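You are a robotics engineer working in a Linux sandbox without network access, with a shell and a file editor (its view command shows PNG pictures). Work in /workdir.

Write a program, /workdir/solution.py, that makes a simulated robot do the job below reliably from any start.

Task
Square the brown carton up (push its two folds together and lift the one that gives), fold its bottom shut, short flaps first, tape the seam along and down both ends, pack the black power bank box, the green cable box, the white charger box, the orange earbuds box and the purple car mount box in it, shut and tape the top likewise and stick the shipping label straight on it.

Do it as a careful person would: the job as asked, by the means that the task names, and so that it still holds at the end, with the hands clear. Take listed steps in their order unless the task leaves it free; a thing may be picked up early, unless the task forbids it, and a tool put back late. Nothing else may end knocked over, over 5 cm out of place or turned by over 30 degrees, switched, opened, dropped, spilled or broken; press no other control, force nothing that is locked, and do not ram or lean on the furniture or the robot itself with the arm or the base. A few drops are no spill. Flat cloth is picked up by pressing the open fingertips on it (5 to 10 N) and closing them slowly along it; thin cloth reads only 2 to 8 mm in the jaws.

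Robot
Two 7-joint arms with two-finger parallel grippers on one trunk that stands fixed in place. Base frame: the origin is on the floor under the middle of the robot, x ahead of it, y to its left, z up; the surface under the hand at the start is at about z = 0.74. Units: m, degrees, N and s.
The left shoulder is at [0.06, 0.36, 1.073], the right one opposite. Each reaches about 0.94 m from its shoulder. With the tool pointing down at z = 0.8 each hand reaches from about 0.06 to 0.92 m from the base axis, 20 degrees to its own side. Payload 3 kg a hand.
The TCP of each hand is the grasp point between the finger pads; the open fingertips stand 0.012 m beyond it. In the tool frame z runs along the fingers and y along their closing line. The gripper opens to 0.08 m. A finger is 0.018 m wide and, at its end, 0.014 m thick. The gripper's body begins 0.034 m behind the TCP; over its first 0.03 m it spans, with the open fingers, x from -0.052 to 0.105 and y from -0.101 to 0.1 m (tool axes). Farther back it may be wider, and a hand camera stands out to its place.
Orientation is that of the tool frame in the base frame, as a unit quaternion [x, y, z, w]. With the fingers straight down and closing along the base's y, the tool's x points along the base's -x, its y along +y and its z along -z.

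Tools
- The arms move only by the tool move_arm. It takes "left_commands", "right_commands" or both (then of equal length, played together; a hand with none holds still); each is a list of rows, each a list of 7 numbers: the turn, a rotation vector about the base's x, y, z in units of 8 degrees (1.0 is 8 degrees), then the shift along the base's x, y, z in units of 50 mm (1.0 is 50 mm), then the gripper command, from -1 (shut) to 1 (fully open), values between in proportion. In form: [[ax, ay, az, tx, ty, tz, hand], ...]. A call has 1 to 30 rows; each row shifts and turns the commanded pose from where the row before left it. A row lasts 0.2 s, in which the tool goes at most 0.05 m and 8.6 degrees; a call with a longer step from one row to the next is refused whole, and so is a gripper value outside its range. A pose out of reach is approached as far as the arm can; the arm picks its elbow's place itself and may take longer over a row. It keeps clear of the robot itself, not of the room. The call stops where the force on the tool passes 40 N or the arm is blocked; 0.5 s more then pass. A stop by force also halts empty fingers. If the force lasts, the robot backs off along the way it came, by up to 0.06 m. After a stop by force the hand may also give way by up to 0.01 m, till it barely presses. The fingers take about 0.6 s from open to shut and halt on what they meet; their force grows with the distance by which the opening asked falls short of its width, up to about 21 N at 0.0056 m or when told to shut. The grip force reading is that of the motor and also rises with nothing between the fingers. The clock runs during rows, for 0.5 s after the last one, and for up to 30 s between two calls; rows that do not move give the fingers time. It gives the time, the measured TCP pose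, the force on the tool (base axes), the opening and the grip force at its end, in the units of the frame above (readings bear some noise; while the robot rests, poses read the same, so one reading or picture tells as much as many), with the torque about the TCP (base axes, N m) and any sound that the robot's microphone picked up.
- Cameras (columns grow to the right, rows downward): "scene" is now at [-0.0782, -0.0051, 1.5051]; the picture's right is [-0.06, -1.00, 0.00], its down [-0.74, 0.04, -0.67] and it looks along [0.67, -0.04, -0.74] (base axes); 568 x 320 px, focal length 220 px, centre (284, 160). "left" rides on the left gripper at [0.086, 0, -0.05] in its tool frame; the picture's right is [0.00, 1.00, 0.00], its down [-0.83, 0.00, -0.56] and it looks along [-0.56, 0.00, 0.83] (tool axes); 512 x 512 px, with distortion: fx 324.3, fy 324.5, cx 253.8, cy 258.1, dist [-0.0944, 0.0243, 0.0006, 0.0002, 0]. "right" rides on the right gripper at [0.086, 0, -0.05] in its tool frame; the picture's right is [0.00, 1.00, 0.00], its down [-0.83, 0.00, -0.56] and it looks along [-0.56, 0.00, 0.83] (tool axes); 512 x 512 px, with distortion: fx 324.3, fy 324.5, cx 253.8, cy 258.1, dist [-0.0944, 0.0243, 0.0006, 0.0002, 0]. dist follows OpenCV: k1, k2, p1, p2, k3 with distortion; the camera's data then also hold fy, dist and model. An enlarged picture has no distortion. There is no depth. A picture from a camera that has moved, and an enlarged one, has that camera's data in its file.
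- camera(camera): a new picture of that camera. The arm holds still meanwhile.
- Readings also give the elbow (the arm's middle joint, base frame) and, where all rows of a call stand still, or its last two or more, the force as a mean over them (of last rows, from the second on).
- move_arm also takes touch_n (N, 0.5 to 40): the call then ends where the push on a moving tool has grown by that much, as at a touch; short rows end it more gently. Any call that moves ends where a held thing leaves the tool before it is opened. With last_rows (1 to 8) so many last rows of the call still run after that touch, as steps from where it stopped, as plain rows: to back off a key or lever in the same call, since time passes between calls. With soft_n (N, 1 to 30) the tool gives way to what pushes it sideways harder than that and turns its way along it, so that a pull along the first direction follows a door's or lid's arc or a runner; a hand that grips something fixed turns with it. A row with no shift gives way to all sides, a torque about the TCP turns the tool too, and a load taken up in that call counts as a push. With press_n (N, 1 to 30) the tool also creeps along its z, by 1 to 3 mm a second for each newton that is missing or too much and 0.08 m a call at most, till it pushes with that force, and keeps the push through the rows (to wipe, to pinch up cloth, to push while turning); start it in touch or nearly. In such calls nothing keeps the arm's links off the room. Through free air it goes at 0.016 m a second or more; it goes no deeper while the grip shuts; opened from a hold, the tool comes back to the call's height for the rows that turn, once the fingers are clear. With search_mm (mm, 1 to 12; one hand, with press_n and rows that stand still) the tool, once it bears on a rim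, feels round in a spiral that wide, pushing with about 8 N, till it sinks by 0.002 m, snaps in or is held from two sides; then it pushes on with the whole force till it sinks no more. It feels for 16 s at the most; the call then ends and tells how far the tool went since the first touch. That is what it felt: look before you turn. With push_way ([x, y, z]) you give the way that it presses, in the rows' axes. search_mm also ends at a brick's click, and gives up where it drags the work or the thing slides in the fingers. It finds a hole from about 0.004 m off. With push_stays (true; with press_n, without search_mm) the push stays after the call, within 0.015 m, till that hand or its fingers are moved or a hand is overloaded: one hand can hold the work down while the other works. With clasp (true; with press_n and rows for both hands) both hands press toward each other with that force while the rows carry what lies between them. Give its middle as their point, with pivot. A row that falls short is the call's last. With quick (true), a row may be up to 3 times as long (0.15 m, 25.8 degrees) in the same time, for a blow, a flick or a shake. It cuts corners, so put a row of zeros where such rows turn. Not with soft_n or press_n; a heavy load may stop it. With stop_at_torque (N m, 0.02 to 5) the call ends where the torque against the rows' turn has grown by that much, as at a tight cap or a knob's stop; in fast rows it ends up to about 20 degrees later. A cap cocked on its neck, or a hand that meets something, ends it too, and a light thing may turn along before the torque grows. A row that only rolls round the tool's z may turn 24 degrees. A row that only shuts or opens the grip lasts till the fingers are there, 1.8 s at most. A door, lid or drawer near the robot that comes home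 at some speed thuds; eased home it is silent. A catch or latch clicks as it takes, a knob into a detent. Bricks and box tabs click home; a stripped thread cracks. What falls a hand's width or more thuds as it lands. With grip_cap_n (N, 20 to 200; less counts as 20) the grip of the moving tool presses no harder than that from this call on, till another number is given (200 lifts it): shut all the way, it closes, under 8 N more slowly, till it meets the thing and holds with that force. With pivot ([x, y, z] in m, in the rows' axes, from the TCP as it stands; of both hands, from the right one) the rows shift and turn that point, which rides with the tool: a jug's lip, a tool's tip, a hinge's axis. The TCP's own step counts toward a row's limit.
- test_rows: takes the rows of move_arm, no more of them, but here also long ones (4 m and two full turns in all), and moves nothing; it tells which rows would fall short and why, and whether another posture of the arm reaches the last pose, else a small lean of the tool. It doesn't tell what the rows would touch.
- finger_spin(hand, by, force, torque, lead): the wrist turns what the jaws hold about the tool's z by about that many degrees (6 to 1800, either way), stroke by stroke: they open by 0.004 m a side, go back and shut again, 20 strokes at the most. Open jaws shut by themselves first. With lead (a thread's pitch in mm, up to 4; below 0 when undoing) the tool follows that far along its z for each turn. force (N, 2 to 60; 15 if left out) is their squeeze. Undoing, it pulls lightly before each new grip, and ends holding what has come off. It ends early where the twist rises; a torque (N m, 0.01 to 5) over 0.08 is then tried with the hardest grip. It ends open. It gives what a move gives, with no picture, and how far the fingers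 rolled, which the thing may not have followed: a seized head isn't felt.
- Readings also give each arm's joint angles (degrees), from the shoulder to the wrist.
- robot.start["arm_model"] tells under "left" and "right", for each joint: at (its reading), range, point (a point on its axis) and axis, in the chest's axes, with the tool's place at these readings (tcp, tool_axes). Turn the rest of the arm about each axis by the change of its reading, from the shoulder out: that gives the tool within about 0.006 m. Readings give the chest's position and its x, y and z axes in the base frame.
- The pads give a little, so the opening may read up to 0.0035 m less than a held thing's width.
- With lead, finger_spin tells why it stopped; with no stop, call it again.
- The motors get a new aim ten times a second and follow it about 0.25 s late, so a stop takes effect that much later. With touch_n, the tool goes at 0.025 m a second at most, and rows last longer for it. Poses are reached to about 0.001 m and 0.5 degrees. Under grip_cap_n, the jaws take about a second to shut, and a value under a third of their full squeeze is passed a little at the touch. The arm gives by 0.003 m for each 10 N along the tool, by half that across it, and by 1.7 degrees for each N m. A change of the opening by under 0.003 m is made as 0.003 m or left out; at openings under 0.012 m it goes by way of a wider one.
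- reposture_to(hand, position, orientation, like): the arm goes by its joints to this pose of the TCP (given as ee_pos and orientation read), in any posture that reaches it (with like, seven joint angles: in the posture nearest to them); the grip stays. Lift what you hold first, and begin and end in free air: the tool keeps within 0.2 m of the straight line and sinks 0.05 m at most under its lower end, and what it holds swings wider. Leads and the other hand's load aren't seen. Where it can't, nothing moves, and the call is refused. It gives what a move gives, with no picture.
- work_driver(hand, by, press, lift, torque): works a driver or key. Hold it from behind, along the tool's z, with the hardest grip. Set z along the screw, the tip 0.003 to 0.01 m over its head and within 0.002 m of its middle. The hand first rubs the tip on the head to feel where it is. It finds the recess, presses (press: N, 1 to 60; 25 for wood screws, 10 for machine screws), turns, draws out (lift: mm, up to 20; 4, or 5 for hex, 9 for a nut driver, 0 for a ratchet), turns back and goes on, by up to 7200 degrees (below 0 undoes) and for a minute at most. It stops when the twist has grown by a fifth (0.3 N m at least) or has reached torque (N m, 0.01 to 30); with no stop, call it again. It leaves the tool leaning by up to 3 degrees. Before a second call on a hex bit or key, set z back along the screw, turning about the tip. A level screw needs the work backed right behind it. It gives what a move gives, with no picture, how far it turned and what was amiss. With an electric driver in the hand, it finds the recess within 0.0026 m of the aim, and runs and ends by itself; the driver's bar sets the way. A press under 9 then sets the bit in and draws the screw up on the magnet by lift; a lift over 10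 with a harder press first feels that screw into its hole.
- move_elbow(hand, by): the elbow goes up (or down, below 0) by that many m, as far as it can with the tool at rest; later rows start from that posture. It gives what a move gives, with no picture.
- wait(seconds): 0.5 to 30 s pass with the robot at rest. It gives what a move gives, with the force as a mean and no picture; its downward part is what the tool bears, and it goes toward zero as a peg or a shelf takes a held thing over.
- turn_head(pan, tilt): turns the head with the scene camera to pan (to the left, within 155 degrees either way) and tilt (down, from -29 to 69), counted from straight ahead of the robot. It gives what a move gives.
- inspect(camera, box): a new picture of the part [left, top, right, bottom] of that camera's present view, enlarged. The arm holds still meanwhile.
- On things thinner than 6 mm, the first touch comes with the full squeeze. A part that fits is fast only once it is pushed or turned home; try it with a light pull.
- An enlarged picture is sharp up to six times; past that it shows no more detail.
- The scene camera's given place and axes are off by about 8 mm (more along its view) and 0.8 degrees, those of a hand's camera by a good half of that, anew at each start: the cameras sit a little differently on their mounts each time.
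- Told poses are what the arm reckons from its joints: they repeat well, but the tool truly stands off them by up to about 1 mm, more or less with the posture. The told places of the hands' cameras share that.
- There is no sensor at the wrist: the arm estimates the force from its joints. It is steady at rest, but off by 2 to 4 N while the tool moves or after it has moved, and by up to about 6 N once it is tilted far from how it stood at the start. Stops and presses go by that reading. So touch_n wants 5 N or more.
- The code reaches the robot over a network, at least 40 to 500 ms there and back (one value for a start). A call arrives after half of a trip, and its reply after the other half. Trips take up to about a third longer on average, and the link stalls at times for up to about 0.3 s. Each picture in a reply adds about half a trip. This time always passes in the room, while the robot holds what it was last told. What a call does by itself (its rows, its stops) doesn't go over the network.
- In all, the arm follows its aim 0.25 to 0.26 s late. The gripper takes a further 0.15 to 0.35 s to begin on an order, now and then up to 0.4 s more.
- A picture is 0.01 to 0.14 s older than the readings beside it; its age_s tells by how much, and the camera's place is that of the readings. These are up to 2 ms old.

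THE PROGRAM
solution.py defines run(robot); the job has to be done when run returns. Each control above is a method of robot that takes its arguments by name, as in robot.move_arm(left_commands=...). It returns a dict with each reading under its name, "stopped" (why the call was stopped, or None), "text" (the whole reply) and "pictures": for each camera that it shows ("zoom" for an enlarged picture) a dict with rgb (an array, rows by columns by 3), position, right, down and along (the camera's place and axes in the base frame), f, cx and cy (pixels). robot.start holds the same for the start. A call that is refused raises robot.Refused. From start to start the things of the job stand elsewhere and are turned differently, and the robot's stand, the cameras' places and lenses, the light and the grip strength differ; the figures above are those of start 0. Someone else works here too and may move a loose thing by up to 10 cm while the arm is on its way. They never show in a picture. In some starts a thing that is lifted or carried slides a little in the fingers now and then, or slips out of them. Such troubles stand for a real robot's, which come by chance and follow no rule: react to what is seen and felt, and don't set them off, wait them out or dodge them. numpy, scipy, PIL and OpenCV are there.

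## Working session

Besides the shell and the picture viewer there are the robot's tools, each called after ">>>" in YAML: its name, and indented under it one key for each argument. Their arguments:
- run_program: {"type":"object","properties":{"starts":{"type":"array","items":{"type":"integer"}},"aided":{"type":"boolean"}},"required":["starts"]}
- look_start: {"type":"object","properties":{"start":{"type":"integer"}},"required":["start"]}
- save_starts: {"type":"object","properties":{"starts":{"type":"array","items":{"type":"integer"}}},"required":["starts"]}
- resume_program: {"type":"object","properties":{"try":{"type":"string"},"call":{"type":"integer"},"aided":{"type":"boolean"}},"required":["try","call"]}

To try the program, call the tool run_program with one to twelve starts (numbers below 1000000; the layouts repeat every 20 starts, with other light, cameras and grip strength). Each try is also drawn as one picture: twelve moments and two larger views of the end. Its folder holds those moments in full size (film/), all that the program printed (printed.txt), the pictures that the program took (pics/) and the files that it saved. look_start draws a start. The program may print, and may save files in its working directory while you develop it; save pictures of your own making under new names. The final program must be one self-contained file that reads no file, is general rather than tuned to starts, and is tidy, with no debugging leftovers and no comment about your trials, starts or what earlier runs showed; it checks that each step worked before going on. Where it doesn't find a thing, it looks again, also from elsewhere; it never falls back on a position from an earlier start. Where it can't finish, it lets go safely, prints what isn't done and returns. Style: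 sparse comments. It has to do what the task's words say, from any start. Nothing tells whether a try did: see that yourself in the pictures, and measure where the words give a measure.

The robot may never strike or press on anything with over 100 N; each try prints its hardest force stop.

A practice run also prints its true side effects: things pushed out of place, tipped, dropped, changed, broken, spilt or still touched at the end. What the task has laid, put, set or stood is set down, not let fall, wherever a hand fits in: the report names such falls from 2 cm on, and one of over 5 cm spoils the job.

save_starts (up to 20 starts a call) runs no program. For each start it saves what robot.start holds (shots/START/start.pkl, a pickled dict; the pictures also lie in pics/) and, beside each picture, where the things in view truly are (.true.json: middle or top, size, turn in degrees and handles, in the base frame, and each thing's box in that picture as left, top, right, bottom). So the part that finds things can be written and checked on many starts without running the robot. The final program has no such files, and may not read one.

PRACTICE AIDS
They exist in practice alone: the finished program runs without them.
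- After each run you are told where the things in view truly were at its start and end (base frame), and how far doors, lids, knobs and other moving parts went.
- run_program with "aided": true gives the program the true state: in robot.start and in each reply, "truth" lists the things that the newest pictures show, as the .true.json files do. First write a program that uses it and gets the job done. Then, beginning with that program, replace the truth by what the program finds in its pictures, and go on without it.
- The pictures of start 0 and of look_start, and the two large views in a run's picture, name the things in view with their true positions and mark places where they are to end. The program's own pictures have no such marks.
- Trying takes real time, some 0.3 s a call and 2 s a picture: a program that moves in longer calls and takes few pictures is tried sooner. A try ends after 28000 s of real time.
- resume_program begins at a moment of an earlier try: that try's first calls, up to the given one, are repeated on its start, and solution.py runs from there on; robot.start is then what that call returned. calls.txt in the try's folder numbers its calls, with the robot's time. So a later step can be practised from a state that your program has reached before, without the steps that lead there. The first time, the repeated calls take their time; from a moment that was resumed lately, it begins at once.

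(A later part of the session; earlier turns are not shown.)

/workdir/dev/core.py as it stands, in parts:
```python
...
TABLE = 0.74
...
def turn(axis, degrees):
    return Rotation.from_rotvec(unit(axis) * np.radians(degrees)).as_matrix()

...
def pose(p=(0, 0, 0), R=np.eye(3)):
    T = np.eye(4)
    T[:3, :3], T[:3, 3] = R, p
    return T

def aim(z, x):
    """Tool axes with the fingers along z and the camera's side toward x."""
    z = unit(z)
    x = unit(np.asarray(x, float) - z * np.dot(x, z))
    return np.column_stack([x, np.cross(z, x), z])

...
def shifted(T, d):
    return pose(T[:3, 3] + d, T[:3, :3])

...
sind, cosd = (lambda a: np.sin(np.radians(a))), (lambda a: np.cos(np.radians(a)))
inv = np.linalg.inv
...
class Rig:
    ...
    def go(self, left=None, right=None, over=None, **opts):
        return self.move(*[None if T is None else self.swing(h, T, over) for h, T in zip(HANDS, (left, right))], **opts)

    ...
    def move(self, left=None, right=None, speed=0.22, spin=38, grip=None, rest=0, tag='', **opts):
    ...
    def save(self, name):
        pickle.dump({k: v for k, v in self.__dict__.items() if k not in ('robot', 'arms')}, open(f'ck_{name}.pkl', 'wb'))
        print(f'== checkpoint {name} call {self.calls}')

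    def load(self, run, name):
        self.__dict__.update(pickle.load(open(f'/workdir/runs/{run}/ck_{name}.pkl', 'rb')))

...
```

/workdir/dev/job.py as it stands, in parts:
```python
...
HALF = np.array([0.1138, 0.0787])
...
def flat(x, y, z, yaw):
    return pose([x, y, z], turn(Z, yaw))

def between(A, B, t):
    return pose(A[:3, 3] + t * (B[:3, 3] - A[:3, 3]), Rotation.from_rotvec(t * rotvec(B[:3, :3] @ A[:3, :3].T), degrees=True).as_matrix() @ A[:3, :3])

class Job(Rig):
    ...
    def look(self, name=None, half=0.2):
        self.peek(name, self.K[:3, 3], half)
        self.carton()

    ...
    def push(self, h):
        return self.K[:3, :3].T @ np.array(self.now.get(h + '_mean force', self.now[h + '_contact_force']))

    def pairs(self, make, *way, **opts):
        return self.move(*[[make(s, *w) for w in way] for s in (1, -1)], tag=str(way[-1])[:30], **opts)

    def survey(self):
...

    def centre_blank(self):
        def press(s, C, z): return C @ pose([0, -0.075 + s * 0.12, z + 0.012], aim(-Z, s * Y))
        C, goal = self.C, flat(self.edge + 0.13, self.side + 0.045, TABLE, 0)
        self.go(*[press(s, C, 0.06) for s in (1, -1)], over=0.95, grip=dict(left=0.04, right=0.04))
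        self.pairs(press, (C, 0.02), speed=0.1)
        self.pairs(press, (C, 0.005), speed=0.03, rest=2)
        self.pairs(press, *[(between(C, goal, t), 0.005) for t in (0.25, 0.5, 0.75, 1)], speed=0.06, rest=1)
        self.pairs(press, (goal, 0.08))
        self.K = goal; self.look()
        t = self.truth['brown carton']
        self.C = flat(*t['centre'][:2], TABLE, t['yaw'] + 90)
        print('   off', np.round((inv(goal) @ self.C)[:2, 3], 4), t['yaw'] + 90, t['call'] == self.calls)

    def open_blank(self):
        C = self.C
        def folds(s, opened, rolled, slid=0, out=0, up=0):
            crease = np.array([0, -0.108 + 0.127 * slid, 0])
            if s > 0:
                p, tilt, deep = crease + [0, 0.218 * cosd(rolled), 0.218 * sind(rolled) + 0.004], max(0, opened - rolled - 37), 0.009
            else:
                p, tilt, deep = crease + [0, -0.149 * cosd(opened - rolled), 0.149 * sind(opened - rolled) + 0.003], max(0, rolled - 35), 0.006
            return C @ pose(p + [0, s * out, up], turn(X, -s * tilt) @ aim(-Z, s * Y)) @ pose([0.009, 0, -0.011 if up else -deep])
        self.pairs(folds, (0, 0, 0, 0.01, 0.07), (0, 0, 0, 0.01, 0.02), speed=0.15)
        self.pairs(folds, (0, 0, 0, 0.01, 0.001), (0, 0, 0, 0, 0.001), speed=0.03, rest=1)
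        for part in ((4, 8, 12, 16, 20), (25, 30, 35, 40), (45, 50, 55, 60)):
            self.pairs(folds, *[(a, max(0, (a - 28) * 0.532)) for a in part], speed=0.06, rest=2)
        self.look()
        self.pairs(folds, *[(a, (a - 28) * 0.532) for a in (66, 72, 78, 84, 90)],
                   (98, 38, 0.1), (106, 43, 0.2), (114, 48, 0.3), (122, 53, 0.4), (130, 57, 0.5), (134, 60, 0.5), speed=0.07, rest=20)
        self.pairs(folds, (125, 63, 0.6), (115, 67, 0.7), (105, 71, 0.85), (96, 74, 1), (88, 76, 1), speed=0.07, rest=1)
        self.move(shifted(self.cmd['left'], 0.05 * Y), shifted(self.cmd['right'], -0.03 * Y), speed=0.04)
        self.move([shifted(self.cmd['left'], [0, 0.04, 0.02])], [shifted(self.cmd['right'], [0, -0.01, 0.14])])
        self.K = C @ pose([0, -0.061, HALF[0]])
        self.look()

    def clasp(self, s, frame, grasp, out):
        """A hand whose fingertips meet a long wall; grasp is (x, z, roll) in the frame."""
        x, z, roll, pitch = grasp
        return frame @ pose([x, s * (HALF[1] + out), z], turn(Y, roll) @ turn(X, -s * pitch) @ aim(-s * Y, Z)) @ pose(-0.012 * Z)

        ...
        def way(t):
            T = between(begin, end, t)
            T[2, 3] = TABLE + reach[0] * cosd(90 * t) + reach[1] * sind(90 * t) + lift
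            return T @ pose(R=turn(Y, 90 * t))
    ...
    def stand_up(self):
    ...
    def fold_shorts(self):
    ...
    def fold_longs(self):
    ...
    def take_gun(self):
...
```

>>> run_program:
  starts: [17]
  aided: true

```text
start 17: the program crashed; ended at 34 s after 23 calls; force stops 1, the hardest at 40 N; side effects: none; picture: runs/060_start17/film.png
truly, at the start (base frame, m): brown carton middle [0.401, 0.025, 0.742], turned -65.0 degrees; black power bank box middle [0.397, 0.256, 0.762], turned -94.0 degrees; brown carton inside top [0.361, 0.006, 0.818], turned -65.0 degrees; green cable box middle [0.485, 0.363, 0.76], turned -94.0 degrees; white charger box middle [0.515, 0.252, 0.765], turned -92.0 degrees; orange earbuds box middle [0.6, 0.359, 0.763], turned -92.0 degrees; purple car mount box middle [0.612, 0.249, 0.765], turned -90.0 degrees; shipping label middle [0.479, -0.507, 0.815], turned -83.0 degrees; leaflet middle [0.79, -0.035, 0.873], turned -90.0 degrees; picking mat middle [0.498, 0.307, 0.744], turned -92.0 degrees; brown carton back top flap middle [0.545, -0.073, 0.751], turned to 0.0 degrees (shut 90.0, open 0.0); brown carton left top flap middle [0.463, 0.093, 0.748], turned to 0.0 degrees (shut 90.0, open 0.0); brown carton back wall middle [0.465, -0.111, 0.751], turned to 178.0 degrees (shut 90.0, open 0.0); red tape gun middle [0.499, -0.308, 0.769], turned 12.0 degrees; brown carton front top flap middle [0.481, 0.063, 0.742], turned to 0.0 degrees (shut 90.0, open 0.0); brown carton left wall middle [0.386, 0.057, 0.748], turned to 2.0 degrees (shut 90.0, open 0.0)
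truly, at the end (base frame, m): brown carton middle [0.412, 0.047, 0.742], turned -89.0 degrees; black power bank box middle [0.397, 0.256, 0.762], turned -94.0 degrees; brown carton inside top [0.368, 0.047, 0.818], turned -89.0 degrees; green cable box middle [0.485, 0.363, 0.76], turned -94.0 degrees; white charger box middle [0.515, 0.252, 0.765], turned -92.0 degrees; orange earbuds box middle [0.6, 0.359, 0.763], turned -92.0 degrees; purple car mount box middle [0.612, 0.249, 0.765], turned -90.0 degrees; shipping label middle [0.479, -0.507, 0.815], turned -83.0 degrees; brown carton right wall middle [0.415, -0.138, 0.744], turned to 2.0 degrees (shut 90.0, open 0.0); brown carton left wall middle [0.412, 0.083, 0.748], turned to 2.0 degrees (shut 90.0, open 0.0); brown carton left bottom flap middle [0.327, 0.081, 0.748], turned to 0.0 degrees (shut 90.0, open 0.0); brown carton right top flap middle [0.5, -0.136, 0.744], turned to 0.0 degrees (shut 90.0, open 0.0); brown carton back wall middle [0.414, -0.102, 0.751], turned to 178.0 degrees (shut 90.0, open 0.0); brown carton right bottom flap middle [0.33, -0.139, 0.744], turned to 0.0 degrees (shut 90.0, open 0.0); brown carton left top flap middle [0.497, 0.084, 0.748], turned to 0.0 degrees (shut 90.0, open 0.0); red tape gun middle [0.5, -0.309, 0.769], turned 11.0 degrees
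truly, parts that move: brown carton back top flap turns from 90 (shut) to 0 (open) degrees: 0 at the start, 0 to 0 on the way, 0 at the end; brown carton left top flap turns from 90 (shut) to 0 (open) degrees: 0 at the start, 0 to 0 on the way, 0 at the end; brown carton back wall turns from 90 (shut) to 0 (open) degrees: 178 at the start, 178 to 178 on the way, 178 at the end; brown carton front top flap turns from 90 (shut) to 0 (open) degrees: 0 at the start, 0 to 0.1 on the way, 0.1 at the end; brown carton left wall turns from 90 (shut) to 0 (open) degrees: 2 at the start, 2 to 2 on the way, 2 at the end; brown carton back bottom flap turns from 90 (shut) to 0 (open) degrees: 0 at the start, 0 to 0 on the way, 0 at the end; brown carton left bottom flap turns from 90 (shut) to 0 (open) degrees: 0 at the start, 0 to 0 on the way, 0 at the end; brown carton front bottom flap turns from 90 (shut) to 0 (open) degrees: 0 at the start, 0 to 0.1 on the way, 0.1 at the end
#1 t3  | l [0.34, 0.25, 1.15] e[1, 0, 0] 0d F[-1.0, 0.2, 0.5] g80.0/0 | r [0.34, -0.248, 1.15] e[0, 2, 0] 0d F[-1.1, -0.4, 1.5] g80.0/0 
edge 0.28 side 0.0
#4 t10  | l [0.381, 0.067, 0.812] e[-1, 1, 0] 0d F[0.6, -0.6, 0.2] g40.1/0 | r [0.483, -0.15, 0.813] e[0, 2, 1] 0d F[2.3, -1.9, -0.3] g40.1/0 
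#5 t12 (array([[ 0.90630779, -0.42261 | l [0.381, 0.066, 0.772] e[-1, 0, 0] 0d F[0.1, 0.2, -0.8] g40.1/0 | r [0.484, -0.15, 0.772] e[0, 1, 0] 0d F[0.7, -1.1, 2.5] g40.1/0 
#6 t13 (array([[ 0.90630779, -0.42261 | l [0.381, 0.066, 0.762] e[-1, 0, 5] 0d F[-2.1, 3.3, 12.8] g40.1/0 | r [0.484, -0.15, 0.765] e[0, 1, 8] 0d F[-5.3, -3.2, 20.2] g40.1/0 
#7 t16 (array([[ 1.00000000e+00, -5.4 | l [0.411, 0.09, 0.762] e[1, 0, 5] 0d F[1.1, 0.6, 11.0] g40.1/0 | r [0.414, -0.149, 0.765] e[4, 1, 8] 0d F[8.2, -4.4, 19.8] g38.4/0 
#8 t17 (array([[1.   , 0.   , 0.   ,  | l [0.409, 0.091, 0.832] e[-1, 1, 0] 0d F[-0.4, 0.4, -0.2] g40.1/0 | r [0.41, -0.148, 0.833] e[0, 2, 1] 0d F[-1.5, -1.2, 1.6] g40.1/0 
   carton  [ [0.412, 0.044, 0.742] y-89.0 t0] [i [0.367, 0.044, 0.818] y-89.0 tNone] Btf=0 ltf=0 Bw=178 ftf=0 lw=2 Bbf=0 lbf=0 fbf=0
   off [ 0.002 -0.001] 1.0 True
== checkpoint flat call 9
A 10.3 16.2 19.5 25.2 31.7 36.3 [ 1.2 36.1  5.7] [  0.2 -36.5   6.7]
   carton  [ [0.412, 0.046, 0.742] y-89.0 t0] [i [0.367, 0.045, 0.818] y-89.0 tNone] Btf=0 ltf=0 Bw=178 lw=2 Bbf=0 lbf=0 fbf=0
   joints [-4, 26, 21, 154, -26, -1, -48] [64, 25, -32, 153, 23, 12, -80]
Traceback (most recent call last):
  File "solution.py", line 11, in run
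    b.move(f(1,-0.002,0,tl),f(-1,-0.002,0,tr),speed=0.03)
    ~~~~~~^^^^^^^^^^^^^^^^^^^^^^^^^^^^^^^^^^^^^^^^^^^^^^^
  File "/workdir/dev/core.py", line 176, in move
    raise Stuck(r['stopped'])
core.Stuck: stopped in row 2 (left hand): the force on the tool passed its limit at 40 N (the readings are from after the stop); the commanded pose is now the measured one
```

```bash
cd /workdir; cut -c1-200 runs/060_start17/printed.txt
```

```text
#1 t3  | l [0.34, 0.25, 1.15] e[1, 0, 0] 0d F[-1.0, 0.2, 0.5] g80.0/0 | r [0.34, -0.248, 1.15] e[0, 2, 0] 0d F[-1.1, -0.4, 1.5] g80.0/0 
edge 0.28 side 0.0
#4 t10  | l [0.381, 0.067, 0.812] e[-1, 1, 0] 0d F[0.6, -0.6, 0.2] g40.1/0 | r [0.483, -0.15, 0.813] e[0, 2, 1] 0d F[2.3, -1.9, -0.3] g40.1/0 
#5 t12 (array([[ 0.90630779, -0.42261 | l [0.381, 0.066, 0.772] e[-1, 0, 0] 0d F[0.1, 0.2, -0.8] g40.1/0 | r [0.484, -0.15, 0.772] e[0, 1, 0] 0d F[0.7, -1.1, 2.5] g40.1/0 
#6 t13 (array([[ 0.90630779, -0.42261 | l [0.381, 0.066, 0.762] e[-1, 0, 5] 0d F[-2.1, 3.3, 12.8] g40.1/0 | r [0.484, -0.15, 0.765] e[0, 1, 8] 0d F[-5.3, -3.2, 20.2] g40.1/0 
#7 t16 (array([[ 1.00000000e+00, -5.4 | l [0.411, 0.09, 0.762] e[1, 0, 5] 0d F[1.1, 0.6, 11.0] g40.1/0 | r [0.414, -0.149, 0.765] e[4, 1, 8] 0d F[8.2, -4.4, 19.8] g38.4/0 
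#8 t17 (array([[1.   , 0.   , 0.   ,  | l [0.409, 0.091, 0.832] e[-1, 1, 0] 0d F[-0.4, 0.4, -0.2] g40.1/0 | r [0.41, -0.148, 0.833] e[0, 2, 1] 0d F[-1.5, -1.2, 1.6] g40.1/0 
   carton  [ [0.412, 0.044, 0.742] y-89.0 t0] [i [0.367, 0.044, 0.818] y-89.0 tNone] Btf=0 ltf=0 Bw=178 ftf=0 lw=2 Bbf=0 lbf=0 fbf=0
   off [ 0.002 -0.001] 1.0 True
== checkpoint flat call 9
A 10.3 16.2 19.5 25.2 31.7 36.3 [ 1.2 36.1  5.7] [  0.2 -36.5   6.7]
   carton  [ [0.412, 0.046, 0.742] y-89.0 t0] [i [0.367, 0.045, 0.818] y-89.0 tNone] Btf=0 ltf=0 Bw=178 lw=2 Bbf=0 lbf=0 fbf=0
   joints [-4, 26, 21, 154, -26, -1, -48] [64, 25, -32, 153, 23, 12, -80]
Traceback (most recent call last):
  File "solution.py", line 11, in run
    b.move(f(1,-0.002,0,tl),f(-1,-0.002,0,tr),speed=0.03)
    ~~~~~~^^^^^^^^^^^^^^^^^^^^^^^^^^^^^^^^^^^^^^^^^^^^^^^
  File "/workdir/dev/core.py", line 176, in move
    raise Stuck(r['stopped'])
core.Stuck: stopped in row 2 (left hand): the force on the tool passed its limit at 40 N (the readings are from after the stop); the commanded pose is now the measured one
```

```bash
cd /workdir; cat > solution.py <<'E'
import sys; sys.path.insert(0,'/workdir/dev')
from job import *
def run(robot):
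    b=Job(robot); b.load('060_start17','flat'); b.verbose=False; b.strict=False; C=b.C
    def f(s,out,up,tilt):
        p=np.array([0,0.1105,0.0035]) if s>0 else np.array([0,-0.2585,0.009])
        return C@pose(p+[0,s*out,up],turn(X,-s*tilt)@aim(-Z,s*Y))@pose([0.009,0,-0.0095 if s>0 else -0.006])
    b.pairs(f,(0.012,0.07,0),(0.012,0.02,0))
    for name,tl,tr,ul,ur in [('D',0,0,0.03,0),('C',0,0,0.02,0.02),('B',5,-6,0,0),('F',-8,0,0,0),('E',8,-12,0,0.02),('G',0,0,0,0.04)]:
        b.move(f(1,0.01,0.001,tl),f(-1,0.01,0.001,tr),speed=0.04,rest=2); print(name,np.round(b.push('left'),1),np.round(b.push('right'),1))
        b.move(f(1,0.001,0,tl),f(-1,0.001,0,tr),speed=0.03,rest=2); print(name,np.round(b.push('left'),1),np.round(b.push('right'),1))
        b.move(f(1,-0.002,0,tl),f(-1,-0.002,0,tr),speed=0.03,rest=2); print(name,np.round(b.push('left'),1),np.round(b.push('right'),1))
        o=name; top=0
        for d in (0.002,0.004,0.006,0.008,0.010,0.012):
            b.move(f(1,-d,ul,tl),f(-1,-d,ur,tr),speed=0.03,rest=2)
            F=(b.push('left')[1]-b.push('right')[1])/2
            o+=f' {F:.1f}'
            if F>30 or F<top-1: break
            top=F
        print(o,np.round(b.push('left'),1),np.round(b.push('right'),1)); b.look(name)
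        if b.truth['brown carton back wall']['now']<172: break
        b.move(f(1,-0.002,ul,tl),f(-1,-0.002,ur,tr),speed=0.03)
        b.move([f(1,-0.002,0,tl),f(1,0.008,0.001,tl)],[f(-1,-0.002,0,tr),f(-1,0.008,0.001,tr)],speed=0.03)
E
```

```text
(no output)
```

>>> resume_program:
  try: "060_start17"
  call: 9
  aided: true

```text
start 17: the program ran to its end; ended at 32 s after 11 calls; force stops 0; side effects: order carton is still touched; order carton right is still touched; order carton back is still touched; order carton left is still touched; picture: runs/061_start17/film.png
truly, at the start (base frame, m): brown carton middle [0.401, 0.025, 0.742], turned -65.0 degrees; black power bank box middle [0.397, 0.256, 0.762], turned -94.0 degrees; brown carton inside top [0.361, 0.006, 0.818], turned -65.0 degrees; green cable box middle [0.485, 0.363, 0.76], turned -94.0 degrees; white charger box middle [0.515, 0.252, 0.765], turned -92.0 degrees; orange earbuds box middle [0.6, 0.359, 0.763], turned -92.0 degrees; purple car mount box middle [0.612, 0.249, 0.765], turned -90.0 degrees; shipping label middle [0.479, -0.507, 0.815], turned -83.0 degrees; leaflet middle [0.79, -0.035, 0.873], turned -90.0 degrees; picking mat middle [0.498, 0.307, 0.744], turned -92.0 degrees; brown carton back top flap middle [0.545, -0.073, 0.751], turned to 0.0 degrees (shut 90.0, open 0.0); brown carton left top flap middle [0.463, 0.093, 0.748], turned to 0.0 degrees (shut 90.0, open 0.0); brown carton back wall middle [0.465, -0.111, 0.751], turned to 178.0 degrees (shut 90.0, open 0.0); red tape gun middle [0.499, -0.308, 0.769], turned 12.0 degrees; brown carton front top flap middle [0.481, 0.063, 0.742], turned to 0.0 degrees (shut 90.0, open 0.0);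 brown carton left wall middle [0.386, 0.057, 0.748], turned to 2.0 degrees (shut 90.0, open 0.0)
truly, at the end (base frame, m): brown carton middle [0.411, 0.046, 0.756], turned -89.0 degrees; black power bank box middle [0.397, 0.256, 0.762], turned -94.0 degrees; brown carton inside top [0.367, 0.036, 0.832], turned -89.0 degrees; green cable box middle [0.485, 0.363, 0.76], turned -94.0 degrees; white charger box middle [0.515, 0.252, 0.765], turned -92.0 degrees; orange earbuds box middle [0.6, 0.359, 0.763], turned -92.0 degrees; purple car mount box middle [0.612, 0.249, 0.765], turned -90.0 degrees; shipping label middle [0.479, -0.507, 0.815], turned -83.0 degrees; brown carton left wall middle [0.411, 0.08, 0.775], turned to 8.4 degrees (shut 90.0, open 0.0); brown carton right wall middle [0.414, -0.138, 0.743], turned to 8.4 degrees (shut 90.0, open 0.0); brown carton back wall middle [0.414, -0.104, 0.763], turned to 171.6 degrees (shut 90.0, open 0.0); brown carton left bottom flap middle [0.326, 0.079, 0.776], turned to 0.0 degrees (shut 90.0, open 0.0); brown carton right bottom flap middle [0.329, -0.139, 0.744], turned to 0.0 degrees (shut 90.0, open 0.0); brown carton right top flap middle [0.499, -0.137, 0.743], turned to 0.4 degrees (shut 90.0, open 0.0); brown carton left top flap middle [0.496, 0.082, 0.775], turned to 0.0 degrees (shut 90.0, open 0.0); red tape gun middle [0.499, -0.308, 0.769], turned 12.0 degrees
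truly, parts that move: brown carton back top flap turns from 90 (shut) to 0 (open) degrees: 0 at the start, 0 to 0 on the way, 0 at the end; brown carton left top flap turns from 90 (shut) to 0 (open) degrees: 0 at the start, 0 to 0 on the way, 0 at the end; brown carton back wall turns from 90 (shut) to 0 (open) degrees: 178 at the start, 171.2 to 178 on the way, 171.6 at the end; brown carton front top flap turns from 90 (shut) to 0 (open) degrees: 0 at the start, 0 to 0.1 on the way, 0.1 at the end; brown carton left wall turns from 90 (shut) to 0 (open) degrees: 2 at the start, 2 to 8.8 on the way, 8.4 at the end; brown carton back bottom flap turns from 90 (shut) to 0 (open) degrees: 0 at the start, 0 to 0 on the way, 0 at the end; brown carton left bottom flap turns from 90 (shut) to 0 (open) degrees: 0 at the start, 0 to 0 on the way, 0 at the end; brown carton front bottom flap turns from 90 (shut) to 0 (open) degrees: 0 at the start, 0 to 0.1 on the way, 0.1 at the end
D [-0.1 -0.1  0.4] [-2.5 -0.   6.1]
D [0.2 0.2 1.4] [-0.6 -2.   1.4]
D [1.4 7.4 2.2] [ 0.1 -9.6  2.1]
D 6.7 13.0 18.0 22.3 27.8 33.7 [-1.1 33.4  2.5] [  0.3 -34.    0.8]
   carton  [ [0.411, 0.046, 0.756] y-89.0 t7] [i [0.367, 0.036, 0.832] y-89.0 tNone] Btf=0 ltf=0 Bw=172 lw=8 Bbf=0 lbf=0 rbf=0
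```

```bash
cd /workdir
python3 - <<'E'
s=open('dev/job.py').read()
a=s.index("    def centre_blank"); b=s.index("    def clasp")
s=s[:a]+'''    def centre_blank(self):
        def press(s, C, z): return C @ pose([0, -0.075 + s * 0.12, z + 0.0235 - 0.0015 * s], aim(-Z, s * Y))
        C, goal = self.C, flat(self.edge + 0.13, self.side + 0.045, TABLE, 0)
        self.go(*[press(s, C, 0.05) for s in (1, -1)], over=0.95, grip=dict(left=0.04, right=0.04))
        self.pairs(press, (C, 0.008), speed=0.1)
        self.pairs(press, (C, -0.003), speed=0.03, rest=2)
        self.pairs(press, *[(between(C, goal, t), -0.003) for t in (0.25, 0.5, 0.75, 1)], speed=0.06, rest=1)
        self.pairs(press, (goal, 0.07))
        self.K = goal; self.look()
        t = self.truth['brown carton']
        self.C = flat(*t['centre'][:2], TABLE, t['yaw'] + 90)
        print('   off', np.round((inv(goal) @ self.C)[:2, 3], 4), t['yaw'] + 90, t['call'] == self.calls)

    def open_blank(self):
        C = self.C
        def folds(s, opened, rolled, slid=0, out=0, up=0):
            crease = np.array([-0.01, -0.108 + 0.127 * slid, 0])
            if s > 0:
                p, tilt, deep = [0, 0.218 * cosd(rolled), 0.218 * sind(rolled) + 0.004], max(0, opened - rolled - 37), 0.0095
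            else:
                p, deep = [0, -0.149 * cosd(opened - rolled), 0.149 * sind(opened - rolled) + 0.003], 0.011
                tilt = np.interp(opened, [10, 30], [-6, 0]) + max(0, rolled - 35)
                deep = np.interp(opened, [14, 45], [0.0115, 0.006])
            return C @ pose(crease + p + [0, s * out, up], turn(X, -s * tilt) @ aim(-Z, s * Y)) @ pose([0.009, 0, -deep])
        self.pairs(folds, (0, 0, 0, 0.008, 0.07), (0, 0, 0, 0.008, 0.02), speed=0.15)
        self.pairs(folds, (0, 0, 0, 0.008), (0, 0, 0, -0.001), speed=0.03, rest=1)
        self.pairs(folds, (8, 8, 0, -0.001), (14, 11, 0, -0.001), (22, 13, 0, -0.001), speed=0.04, rest=2)
        self.pairs(folds, (30, 15), (38, 17), (45, 19), (53, 22), (60, 24), speed=0.06, rest=2)
        self.look()
        self.pairs(folds, (70, 27), (80, 30), (90, 34), (98, 38, 0.1), (106, 43, 0.2), (114, 48, 0.3), (122, 53, 0.4), (130, 57, 0.5), (134, 60, 0.5), speed=0.07, rest=20)
        self.pairs(folds, (125, 63, 0.6), (115, 67, 0.7), (105, 71, 0.85), (96, 74, 1), (88, 76, 1), speed=0.07, rest=1)
        self.move(shifted(self.cmd['left'], 0.05 * Y), shifted(self.cmd['right'], -0.03 * Y), speed=0.04)
        self.move([shifted(self.cmd['left'], [0, 0.04, 0.02])], [shifted(self.cmd['right'], [0, -0.01, 0.14])])
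        self.K = C @ pose([0, -0.061, HALF[0]])
        self.look()

'''+s[b:]
s=s.replace("tag=str(way[-1])[:30]","tag=str([w for w in way[-1] if np.ndim(w) == 0])")
open('dev/job.py','w').write(s)
E
cat > solution.py <<'E'
import sys; sys.path.insert(0,'/workdir/dev')
from job import *
def run(robot):
    b=Job(robot)
    try:
        b.survey(); b.centre_blank(); b.save('flat'); b.open_blank(); b.save('lying'); b.stand_up(); b.save('stood')
        b.fold_shorts(); b.save('shorts'); b.fold_longs(); b.save('shut'); b.take_gun(); b.save('gun')
    except Stuck as e: print('STUCK',e)
E
```

```text
(no output)
```

>>> run_program:
  starts: [17,18,15]
  aided: true

```text
start 17: the program ran to its end; ended at 144 s after 63 calls; force stops 0; side effects: order carton back bottom is still touched; order carton front bottom is still touched; tape gun is still touched; picture: runs/062_start17/film.png
truly, at the start (base frame, m): brown carton middle [0.401, 0.025, 0.742], turned -65.0 degrees; black power bank box middle [0.397, 0.256, 0.762], turned -94.0 degrees; brown carton inside top [0.361, 0.006, 0.818], turned -65.0 degrees; green cable box middle [0.485, 0.363, 0.76], turned -94.0 degrees; white charger box middle [0.515, 0.252, 0.765], turned -92.0 degrees; orange earbuds box middle [0.6, 0.359, 0.763], turned -92.0 degrees; purple car mount box middle [0.612, 0.249, 0.765], turned -90.0 degrees; shipping label middle [0.479, -0.507, 0.815], turned -83.0 degrees; leaflet middle [0.79, -0.035, 0.873], turned -90.0 degrees; picking mat middle [0.498, 0.307, 0.744], turned -92.0 degrees; brown carton back top flap middle [0.545, -0.073, 0.751], turned to 0.0 degrees (shut 90.0, open 0.0); brown carton left top flap middle [0.463, 0.093, 0.748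], turned to 0.0 degrees (shut 90.0, open 0.0); brown carton back wall middle [0.465, -0.111, 0.751], turned to 178.0 degrees (shut 90.0, open 0.0); red tape gun middle [0.499, -0.308, 0.769], turned 12.0 degrees; brown carton front top flap middle [0.481, 0.063, 0.742], turned to 0.0 degrees (shut 90.0, open 0.0); brown carton left wall middle [0.386, 0.057, 0.748], turned to 2.0 degrees (shut 90.0, open 0.0)
truly, at the end (base frame, m): brown carton middle [0.421, 0.039, 0.866], turned 168.0 degrees; black power bank box middle [0.397, 0.256, 0.762], turned -94.0 degrees; brown carton inside top [0.405, -0.037, 0.911], turned 168.0 degrees; green cable box middle [0.485, 0.363, 0.76], turned -94.0 degrees; white charger box middle [0.515, 0.252, 0.765], turned -92.0 degrees; orange earbuds box middle [0.6, 0.359, 0.763], turned -92.0 degrees; purple car mount box middle [0.612, 0.249, 0.765], turned -90.0 degrees; shipping label middle [0.479, -0.507, 0.815], turned -83.0 degrees; brown carton right bottom flap middle [0.329, -0.022, 0.913], turned to 89.7 degrees (shut 90.0, open 0.0); red tape gun middle [0.646, -0.087, 1.09], turned 169.0 degrees; brown carton back bottom flap middle [0.391, -0.073, 0.918], turned to 88.7 degrees (shut 90.0, open 0.0); brown carton right wall middle [0.292, -0.013, 0.866], turned to 87.4 degrees (shut 90.0, open 0.0); brown carton front bottom flap middle [0.413, 0.001, 0.918], turned to 88.7 degrees (shut 90.0, open 0.0); brown carton back wall middle [0.383, -0.11, 0.866], turned to 92.6 degrees (shut 90.0, open 0.0); brown carton left bottom flap middle [0.474, -0.05, 0.913], turned to 89.7 degrees (shut 90.0, open 0.0); brown carton right top flap middle [0.292, -0.013, 0.781], turned to 0.0 degrees (shut 90.0, open 0.0)
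truly, parts that move: brown carton back top flap turns from 90 (shut) to 0 (open) degrees: 0 at the start, 0 to 11.9 on the way, 6.9 at the end; brown carton left top flap turns from 90 (shut) to 0 (open) degrees: 0 at the start, 0 to 0 on the way, 0 at the end; brown carton back wall turns from 90 (shut) to 0 (open) degrees: 178 at the start, 45 to 178 on the way, 92.6 at the end; brown carton front top flap turns from 90 (shut) to 0 (open) degrees: 0 at the start, 0 to 1.9 on the way, 1.9 at the end; brown carton left wall turns from 90 (shut) to 0 (open) degrees: 2 at the start, 2 to 135 on the way, 87.4 at the end; brown carton back bottom flap turns from 90 (shut) to 0 (open) degrees: 0 at the start, 0 to 90.3 on the way, 88.7 at the end; brown carton left bottom flap turns from 90 (shut) to 0 (open) degrees: 0 at the start, 0 to 120.2 on the way, 89.7 at the end; brown carton front bottom flap turns from 90 (shut) to 0 (open) degrees: 0 at the start, 0 to 90.3 on the way, 88.7 at the end
e[-2, 2, 1] 0d F[0.2, -0.1, 3.7] g79.6/0 
#40 t91  | r [0.481, -0.074, 0.992] e[1, 1, 5] 1d F[-1.9, -0.3, 13.4] g0.0/17 
#41 t92  | l [0.379, 0.148, 1.039] e[-3, 2, 0] 0d F[0.5, -1.0, 0.3] g80.0/0 
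#42 t96  | r [0.482, -0.064, 0.933] e[1, 1, 4] 0d F[3.0, 2.0, 13.0] g0.0/17 
   joints [4, -31, 29, 150, 17, 58, -80] [36, 4, -5, 142, 88, 32, -126]
#43 t100  | l [0.362, 0.169, 1.032] e[-3, 2, 0] 0d F[0.0, -0.4, 0.6] g0.0/16 
#44 t102  | l [0.344, 0.07, 1.032] e[-3, 2, 0] 0d F[-0.1, 0.7, 0.5] g0.0/16 
   carton  [ [0.418, 0.039, 0.866] y170.0 t91] [i [0.405, -0.037, 0.91] y170.0 tNone] Btf=12 ltf=0 Bw=93 lw=87 Bbf=90 lbf=90 fbf=0 rbf=90
   moved [ 0.0049 -0.0164] 0.0 True
#46 t107  | l [0.334, -0.022, 0.93] e[-2, 2, 4] 0d F[-1.9, 4.7, 10.9] g0.0/17 
#47 t110  | l [0.334, -0.023, 0.932] e[-2, 2, 6] 0d F[-0.9, -1.1, 3.6] g19.8/0 
#48 t113  | r [0.457, -0.212, 1.019] e[2, 2, 1] 0d F[-0.6, -0.6, 1.3] g0.0/17 
   carton  [ [0.42, 0.038, 0.866] y168.0 t90] [i [0.405, -0.037, 0.911] y168.0 tNone] Btf=7 Bw=92 Bbf=89 lbf=90 fbf=89 rw=88 rbf=90 rtf=0
   moved [-0.  0.] -2.0 True
== checkpoint shut call 49
#50 t119  | r [0.471, -0.33, 0.876] e[1, 1, 0] 0d F[-1.1, 1.8, 0.4] g54.7/0 
#51 t121  | r [0.47, -0.33, 0.776] e[0, 1, 0] 0d F[-0.2, 0.0, 0.6] g54.7/0 
#52 t123  | r [0.47, -0.33, 0.776] e[0, 1, 0] 0d F[1.2, 0.4, 2.4] g24.5/20 
#53 t125  | r [0.471, -0.33, 0.876] e[0, 1, 1] 0d F[0.7, -0.1, -5.2] g22.0/21 
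#54 t127  | r [0.47, -0.33, 1.045] e[0, 1, 0] 0d F[-0.4, 1.5, -4.8] g22.0/21 
#55 t133  | r [0.519, -0.304, 0.988] e[1, 1, 0] 1d F[-1.0, -1.7, -0.5] g22.0/21 
   joints [-34, -22, 90, 141, 32, 44, 21] [-16, -10, 10, 158, 119, 59, 19]
   grasp in gun [-0.0336 -0.0168  0.0053] droop 1.0 twist 0.7 roller [ 0.493 -0.328  0.813] 77 True
#57 t135  | r [0.52, -0.301, 0.938] e[1, 2, 0] 0d F[-2.0, -0.5, -0.7] g22.0/21 
#58 t137  | r [0.52, -0.301, 0.93] e[2, 3, 3] 0d F[-2.4, -0.7, 8.1] g22.0/21 
#59 t138  | r [0.519, -0.302, 0.928] e[1, 2, 0] 0d F[-0.3, 0.6, 0.1] g22.0/21 
#60 t140  | r [0.519, -0.302, 0.948] e[1, 2, 0] 0d F[1.3, 0.0, -2.2] g22.0/21 
   grasp in gun [-0.0331 -0.0169  0.0056] droop 0.9 twist 0.5 roller [ 0.551 -0.266  0.777] 104 True
   joints [-34, -22, 90, 141, 32, 44, 21] [-25, 17, 7, 154, 116, 97, -2]
#62 t142  | r [0.519, -0.302, 1.145] e[1, 2, 0] 0d F[-1.3, -3.0, -2.9] g22.0/20 
#63 t144  | r [0.637, -0.09, 1.128] e[1, 2, 1] 0d F[-0.7, -0.1, -2.1] g22.0/21 
   joints [-34, -22, 90, 141, 32, 44, 21] [-9, 10, 20, 121, 102, 70, 63]
== checkpoint gun call 63

start 18: the program ran to its end; ended at 144 s after 63 calls; force stops 0; side effects: order carton back bottom is still touched; order carton front bottom is still touched; tape gun is still touched; picture: runs/062_start18/film.png
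truly, at the start (base frame, m): brown carton middle [0.698, 0.043, 0.742], turned -81.0 degrees; black power bank box middle [0.592, 0.25, 0.762], turned -90.0 degrees; brown carton inside top [0.654, 0.036, 0.818], turned -81.0 degrees; green cable box middle [0.674, 0.362, 0.76], turned -90.0 degrees; white charger box middle [0.71, 0.253, 0.765], turned -88.0 degrees; orange earbuds box middle [0.789, 0.366, 0.763], turned -88.0 degrees; purple car mount box middle [0.807, 0.256, 0.765], turned -86.0 degrees; shipping label middle [0.674, -0.495, 0.815], turned -90.0 degrees; brown carton back bottom flap middle [0.635, -0.119, 0.751], turned to 0.0 degrees (shut 90.0, open 0.0); picking mat middle [0.69, 0.308, 0.744], turned -88.0 degrees; red tape gun middle [0.691, -0.31, 0.769], turned 8.0 degrees; brown carton back wall middle [0.723, -0.104, 0.751], turned to 178.0 degrees (shut 90.0, open 0.0); brown carton front bottom flap middle [0.611, 0.029, 0.742], turned to 0.0 degrees (shut 90.0, open 0.0); brown carton left bottom flap middle [0.609, 0.064, 0.748], turned to 0.0 degrees (shut 90.0, open 0.0); brown carton left wall middle [0.693, 0.078, 0.748], turned to 2.0 degrees (shut 90.0, open 0.0); brown carton back top flap middle [0.81, -0.09, 0.751], turned to 0.0 degrees (shut 90.0, open 0.0)
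truly, at the end (base frame, m): brown carton middle [0.62, 0.04, 0.866], turned 168.0 degrees; black power bank box middle [0.592, 0.25, 0.762], turned -90.0 degrees; brown carton inside top [0.604, -0.035, 0.911], turned 168.0 degrees; green cable box middle [0.674, 0.362, 0.76], turned -90.0 degrees; white charger box middle [0.71, 0.253, 0.765], turned -88.0 degrees; orange earbuds box middle [0.789, 0.366, 0.763], turned -88.0 degrees; purple car mount box middle [0.807, 0.256, 0.765], turned -86.0 degrees; shipping label middle [0.674, -0.495, 0.815], turned -90.0 degrees; brown carton right bottom flap middle [0.531, -0.02, 0.913], turned to 89.6 degrees (shut 90.0, open 0.0); red tape gun middle [0.844, -0.088, 1.09], turned 168.0 degrees; brown carton right wall middle [0.493, -0.011, 0.866], turned to 89.3 degrees (shut 90.0, open 0.0); brown carton back bottom flap middle [0.594, -0.072, 0.919], turned to 87.7 degrees (shut 90.0, open 0.0); brown carton front bottom flap middle [0.612, 0.003, 0.919], turned to 87.7 degrees (shut 90.0, open 0.0); brown carton back wall middle [0.586, -0.11, 0.866], turned to 90.7 degrees (shut 90.0, open 0.0); brown carton left bottom flap middle [0.675, -0.05, 0.913], turned to 89.6 degrees (shut 90.0, open 0.0); brown carton right top flap middle [0.494, -0.011, 0.781], turned to 0.0 degrees (shut 90.0, open 0.0)
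truly, parts that move: brown carton back bottom flap turns from 90 (shut) to 0 (open) degrees: 0 at the start, 0 to 90.3 on the way, 87.7 at the end; brown carton back wall turns from 90 (shut) to 0 (open) degrees: 178 at the start, 45 to 178 on the way, 90.7 at the end; brown carton front bottom flap turns from 90 (shut) to 0 (open) degrees: 0 at the start, 0 to 90.3 on the way, 87.7 at the end; brown carton left bottom flap turns from 90 (shut) to 0 (open) degrees: 0 at the start, 0 to 119.5 on the way, 89.6 at the end; brown carton left wall turns from 90 (shut) to 0 (open) degrees: 2 at the start, 2 to 135 on the way, 89.3 at the end; brown carton back top flap turns from 90 (shut) to 0 (open) degrees: 0 at the start, 0 to 11.4 on the way, 7 at the end; brown carton left top flap turns from 90 (shut) to 0 (open) degrees: 0 at the start, 0 to 0 on the way, 0 at the end; brown carton right bottom flap turns from 90 (shut) to 0 (open) degrees: -0 at the start, -0 to 123.3 on the way, 89.6 at the end
e[0, 2, 1] 0d F[1.0, -0.4, 3.3] g79.9/0 
#40 t89  | r [0.684, -0.075, 0.992] e[1, -1, 4] 0d F[-1.9, -0.2, 10.1] g0.0/21 
#41 t92  | l [0.585, 0.148, 1.039] e[1, 0, 0] 0d F[0.5, 1.1, 1.0] g79.9/0 
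#42 t95  | r [0.686, -0.064, 0.933] e[2, 1, 4] 0d F[1.8, 3.9, 10.5] g0.0/21 
   joints [-11, 6, 34, 117, -4, 58, -75] [-32, 47, 58, 111, 8, 22, -78]
#43 t100  | l [0.568, 0.168, 1.031] e[0, 1, 0] 0d F[0.2, 1.0, -1.6] g0.0/32 
#44 t102  | l [0.55, 0.071, 1.032] e[0, 2, 1] 0d F[1.1, 0.7, -2.0] g0.0/32 
   carton  [ [0.616, 0.041, 0.866] y170.0 t91] [i [0.603, -0.035, 0.91] y170.0 tNone] Bbf=90 Bw=91 fbf=0 lbf=90 lw=89 Btf=11 ltf=0 rbf=90
   moved [-0.0002 -0.0163] 0.0 True
#46 t107  | l [0.535, -0.02, 0.93] e[1, 3, 4] 0d F[0.6, 3.6, 10.3] g0.0/32 
#47 t110  | l [0.534, -0.02, 0.932] e[0, 3, 6] 0d F[1.7, 0.5, 3.5] g19.8/0 
#48 t112  | r [0.659, -0.213, 1.018] e[1, -1, -1] 0d F[-0.9, 0.9, 0.6] g0.0/22 
   carton  [ [0.619, 0.04, 0.866] y168.0 t90] [i [0.603, -0.035, 0.911] y168.0 tNone] Bbf=88 Bw=91 fbf=88 lbf=90 Btf=7 rbf=90 rw=89 rtf=0
   moved [0. 0.] -2.0 True
== checkpoint shut call 49
#50 t118  | r [0.662, -0.332, 0.875] e[1, -1, -1] 0d F[2.4, -1.8, 0.9] g55.4/0 
#51 t120  | r [0.662, -0.332, 0.775] e[1, -1, -1] 0d F[1.2, -1.6, 1.9] g55.4/0 
#52 t122  | r [0.662, -0.33, 0.778] e[1, 1, 3] 1d F[0.7, 1.4, 6.1] g22.3/41 
#53 t124  | r [0.661, -0.332, 0.875] e[0, -1, -1] 0d F[2.4, -1.3, -3.2] g22.0/41 
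#54 t126  | r [0.662, -0.333, 1.045] e[1, -2, -1] 0d F[1.3, -0.8, -4.0] g22.0/41 
#55 t132  | r [0.599, -0.308, 0.987] e[1, -2, -1] 0d F[0.2, -1.6, -4.0] g22.0/41 
   joints [8, 23, 33, 113, -16, 48, 40] [-68, 5, 63, 144, 118, 52, 18]
   grasp in gun [-0.0318 -0.0164  0.0051] droop 0.1 twist 0.0 roller [ 0.569 -0.333  0.814] 76 True
#57 t133  | r [0.601, -0.307, 0.936] e[2, -1, -1] 0d F[1.3, -2.1, -3.9] g22.0/41 
#58 t135  | r [0.601, -0.307, 0.929] e[2, -1, 3] 0d F[0.7, -1.3, 9.5] g22.0/41 
#59 t136  | r [0.6, -0.307, 0.926] e[1, -1, 1] 1d F[1.5, -0.3, 2.4] g22.0/41 
#60 t139  | r [0.6, -0.308, 0.946] e[1, -2, -1] 0d F[0.5, 0.4, -7.2] g22.0/41 
   grasp in gun [-0.0325 -0.0162  0.0054] droop 0.1 twist 0.5 roller [ 0.629 -0.274  0.774] 103 True
   joints [8, 23, 33, 113, -16, 48, 40] [-67, 38, 52, 138, 106, 71, -5]
#62 t141  | r [0.599, -0.308, 1.144] e[0, -2, 0] 1d F[0.4, 0.9, -4.6] g22.0/41 
#63 t144  | r [0.835, -0.092, 1.125] e[0, -2, -1] 0d F[0.3, -0.1, -4.0] g22.0/40 
   joints [8, 23, 33, 113, -16, 48, 40] [-23, 53, 50, 73, 64, 52, 82]
== checkpoint gun call 63

start 15: the program ran to its end; ended at 90 s after 34 calls; force stops 0; side effects: order carton left bottom is still touched; order carton right bottom is still touched; picture: runs/062_start15/film.png
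truly, at the start (base frame, m): brown carton middle [0.595, 0.192, 0.742], turned -89.0 degrees; black power bank box middle [0.535, 0.4, 0.762], turned -92.0 degrees; brown carton inside top [0.55, 0.191, 0.818], turned -89.0 degrees; green cable box middle [0.62, 0.51, 0.76], turned -92.0 degrees; white charger box middle [0.653, 0.4, 0.765], turned -90.0 degrees; orange earbuds box middle [0.735, 0.51, 0.763], turned -90.0 degrees; purple car mount box middle [0.75, 0.4, 0.765], turned -88.0 degrees; shipping label middle [0.624, -0.345, 0.815], turned -90.0 degrees; red tape gun middle [0.633, -0.176, 0.769], turned 8.0 degrees; brown carton back top flap middle [0.686, 0.043, 0.751], turned to 0.0 degrees (shut 90.0, open 0.0); brown carton back wall middle [0.597, 0.042, 0.751], turned to 178.0 degrees (shut 90.0, open 0.0); brown carton back bottom flap middle [0.509, 0.04, 0.751], turned to 0.0 degrees (shut 90.0, open 0.0); brown carton left bottom flap middle [0.509, 0.226, 0.748], turned to 0.0 degrees (shut 90.0, open 0.0); brown carton front bottom flap middle [0.506, 0.19, 0.742], turned to 0.0 degrees (shut 90.0, open 0.0); brown carton left wall middle [0.594, 0.227, 0.748], turned to 2.0 degrees (shut 90.0, open 0.0); brown carton front top flap middle [0.684, 0.193, 0.742], turned to 0.0 degrees (shut 90.0, open 0.0)
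truly, at the end (base frame, m): brown carton middle [0.571, 0.149, 0.866], turned 168.0 degrees; black power bank box middle [0.535, 0.4, 0.762], turned -92.0 degrees; brown carton inside top [0.556, 0.074, 0.911], turned 168.0 degrees; green cable box middle [0.62, 0.51, 0.76], turned -92.0 degrees; white charger box middle [0.653, 0.4, 0.765], turned -90.0 degrees; orange earbuds box middle [0.735, 0.51, 0.763], turned -90.0 degrees; purple car mount box middle [0.75, 0.4, 0.765], turned -88.0 degrees; shipping label middle [0.624, -0.345, 0.815], turned -90.0 degrees; brown carton left bottom flap middle [0.636, 0.057, 0.938], turned to 49.7 degrees (shut 90.0, open 0.0); brown carton right bottom flap middle [0.474, 0.091, 0.938], turned to 48.6 degrees (shut 90.0, open 0.0); brown carton left wall middle [0.665, 0.051, 0.866], turned to 89.6 degrees (shut 90.0, open 0.0); brown carton right wall middle [0.446, 0.096, 0.866], turned to 89.6 degrees (shut 90.0, open 0.0); brown carton front bottom flap middle [0.571, 0.149, 0.955], turned to 0.5 degrees (shut 90.0, open 0.0); brown carton back bottom flap middle [0.539, -0.001, 0.955], turned to -0.1 degrees (shut 90.0, open 0.0); brown carton back wall middle [0.539, -0.001, 0.866], turned to 90.4 degrees (shut 90.0, open 0.0); brown carton left top flap middle [0.665, 0.051, 0.782], turned to 0.0 degrees (shut 90.0, open 0.0)
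truly, parts that move: brown carton back top flap turns from 90 (shut) to 0 (open) degrees: 0 at the start, 0 to 0.1 on the way, 0.1 at the end; brown carton back wall turns from 90 (shut) to 0 (open) degrees: 178 at the start, 45 to 178 on the way, 90.4 at the end; brown carton back bottom flap turns from 90 (shut) to 0 (open) degrees: 0 at the start, -0.1 to 0 on the way, -0.1 at the end; brown carton left bottom flap turns from 90 (shut) to 0 (open) degrees: 0 at the start, 0 to 49.7 on the way, 49.7 at the end; brown carton front bottom flap turns from 90 (shut) to 0 (open) degrees: 0 at the start, 0 to 0.5 on the way, 0.5 at the end; brown carton left wall turns from 90 (shut) to 0 (open) degrees: 2 at the start, 2 to 135 on the way, 89.6 at the end; brown carton front top flap turns from 90 (shut) to 0 (open) degrees: 0 at the start, 0 to 0.7 on the way, 0.7 at the end; brown carton right wall turns from 90 (shut) to 0 (open) degrees: 2 at the start, 2 to 135 on the way, 89.6 at the end
8] e[-1, 1, -1] 0d F[0.9, -4.5, -1.4] g60.1/0 | r [0.594, 0.009, 0.899] e[1, -1, 0] 0d F[0.9, -0.5, -0.9] g60.1/0 
   joints [-26, 38, 6, 114, 70, 96, -62] [-31, 60, 57, 112, 73, 46, -61]
#22 t58 [0.005] | l [0.588, 0.227, 0.899] e[-1, 0, 0] 0d F[0.1, -3.8, -0.3] g60.1/0 | r [0.594, 0.034, 0.899] e[1, -1, 1] 0d F[0.0, -1.3, -1.1] g60.1/0 
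#23 t60 [-0.005] | l [0.589, 0.222, 0.899] e[-1, 5, 0] 0d F[-0.1, 4.1, -0.2] g60.1/0 | r [0.594, 0.04, 0.899] e[2, -5, 0] 0d F[-0.5, -9.0, -0.1] g60.1/0 
#24 t64 [-0.005] | l [0.61, 0.152, 0.886] e[0, 5, -1] 0d F[1.1, 3.7, 0.2] g60.1/0 | r [0.58, -0.027, 0.887] e[1, -5, 0] 0d F[0.2, -9.0, -1.4] g60.1/0 
   joints [-10, 43, 11, 107, 76, 90, 31] [-36, 56, 57, 121, 90, 44, 14]
#25 t66 [-0.005] | l [0.609, 0.152, 0.871] e[0, 5, -1] 0d F[2.5, 4.6, 0.7] g60.1/0 | r [0.58, -0.027, 0.871] e[0, -5, -1] 0d F[-0.8, -8.1, 0.5] g60.1/0 
#26 t68 [0.035] | l [0.615, 0.187, 0.872] e[-1, 1, 0] 0d F[0.7, -5.2, -0.5] g60.1/0 | r [0.573, -0.063, 0.872] e[1, -2, 1] 0d F[0.0, -0.1, -0.2] g60.1/0 
   carton  [ [0.57, 0.149, 0.866] y168.0 t90] [i [0.555, 0.073, 0.911] y168.0 tNone] Btf=0 Bw=91 Bbf=-0 lbf=-0 fbf=0 lw=89 ftf=1 ltf=0
   moved [0.0044 0.0038] -2.0 True
== checkpoint stood call 27
#29 t80  | l [0.693, 0.045, 1.025] e[-1, 2, 0] 0d F[-0.2, -1.1, -0.7] g0.0/25 | r [0.417, 0.102, 1.025] e[1, -1, 0] 0d F[-1.9, -2.2, 0.6] g0.0/25 
   joints [-10, 42, 51, 80, -32, 73, -59] [-8, 19, 65, 114, -20, 60, -12]
#30 t82 [0.131, 0.058] | l [0.682, 0.048, 0.987] e[-1, 2, 0] 0d F[-0.7, -0.7, 0.6] g0.0/25 | r [0.428, 0.1, 0.987] e[1, -1, 0] 0d F[-2.1, -1.2, 0.8] g0.0/25 
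#31 t84  | l [0.683, 0.048, 0.987] e[-1, 2, 0] 0d F[1.5, -0.9, -0.1] g29.5/0 | r [0.426, 0.1, 0.987] e[0, 0, 0] 0d F[-2.3, 0.6, 0.5] g29.5/0 
#32 t86  | l [0.683, 0.048, 0.987] e[0, 2, 0] 0d F[3.1, -1.7, 0.6] g54.0/0 | r [0.426, 0.1, 0.986] e[-1, 0, -1] 0d F[-4.0, -0.5, 1.0] g54.0/0 
#33 t87  | l [0.684, 0.048, 0.987] e[1, 3, 0] 0d F[3.9, -1.2, 0.4] g79.2/0 | r [0.426, 0.101, 0.987] e[-1, 1, 0] 0d F[-4.8, 0.4, 0.5] g79.2/0 
#34 t90 [0.127, -0.021] | l [0.667, 0.052, 0.972] e[-12, 5, 64] 0d F[1.9, -1.0, 0.7] g79.6/0 | r [0.442, 0.097, 0.972] e[12, -2, 64] 0d F[-1.6, 0.4, 2.2] g79.6/0 {'stopped': 'stopped in row 5 (left hand): the arm was blocked (hand on something outside); the command'}
   joints [-26, 63, 80, 89, -63, 81, -44] [-4, 26, 59, 114, -27, 55, -10]
STUCK stopped in row 5 (left hand): the arm was blocked (hand on something outside); the commanded pose is now the measured one
```

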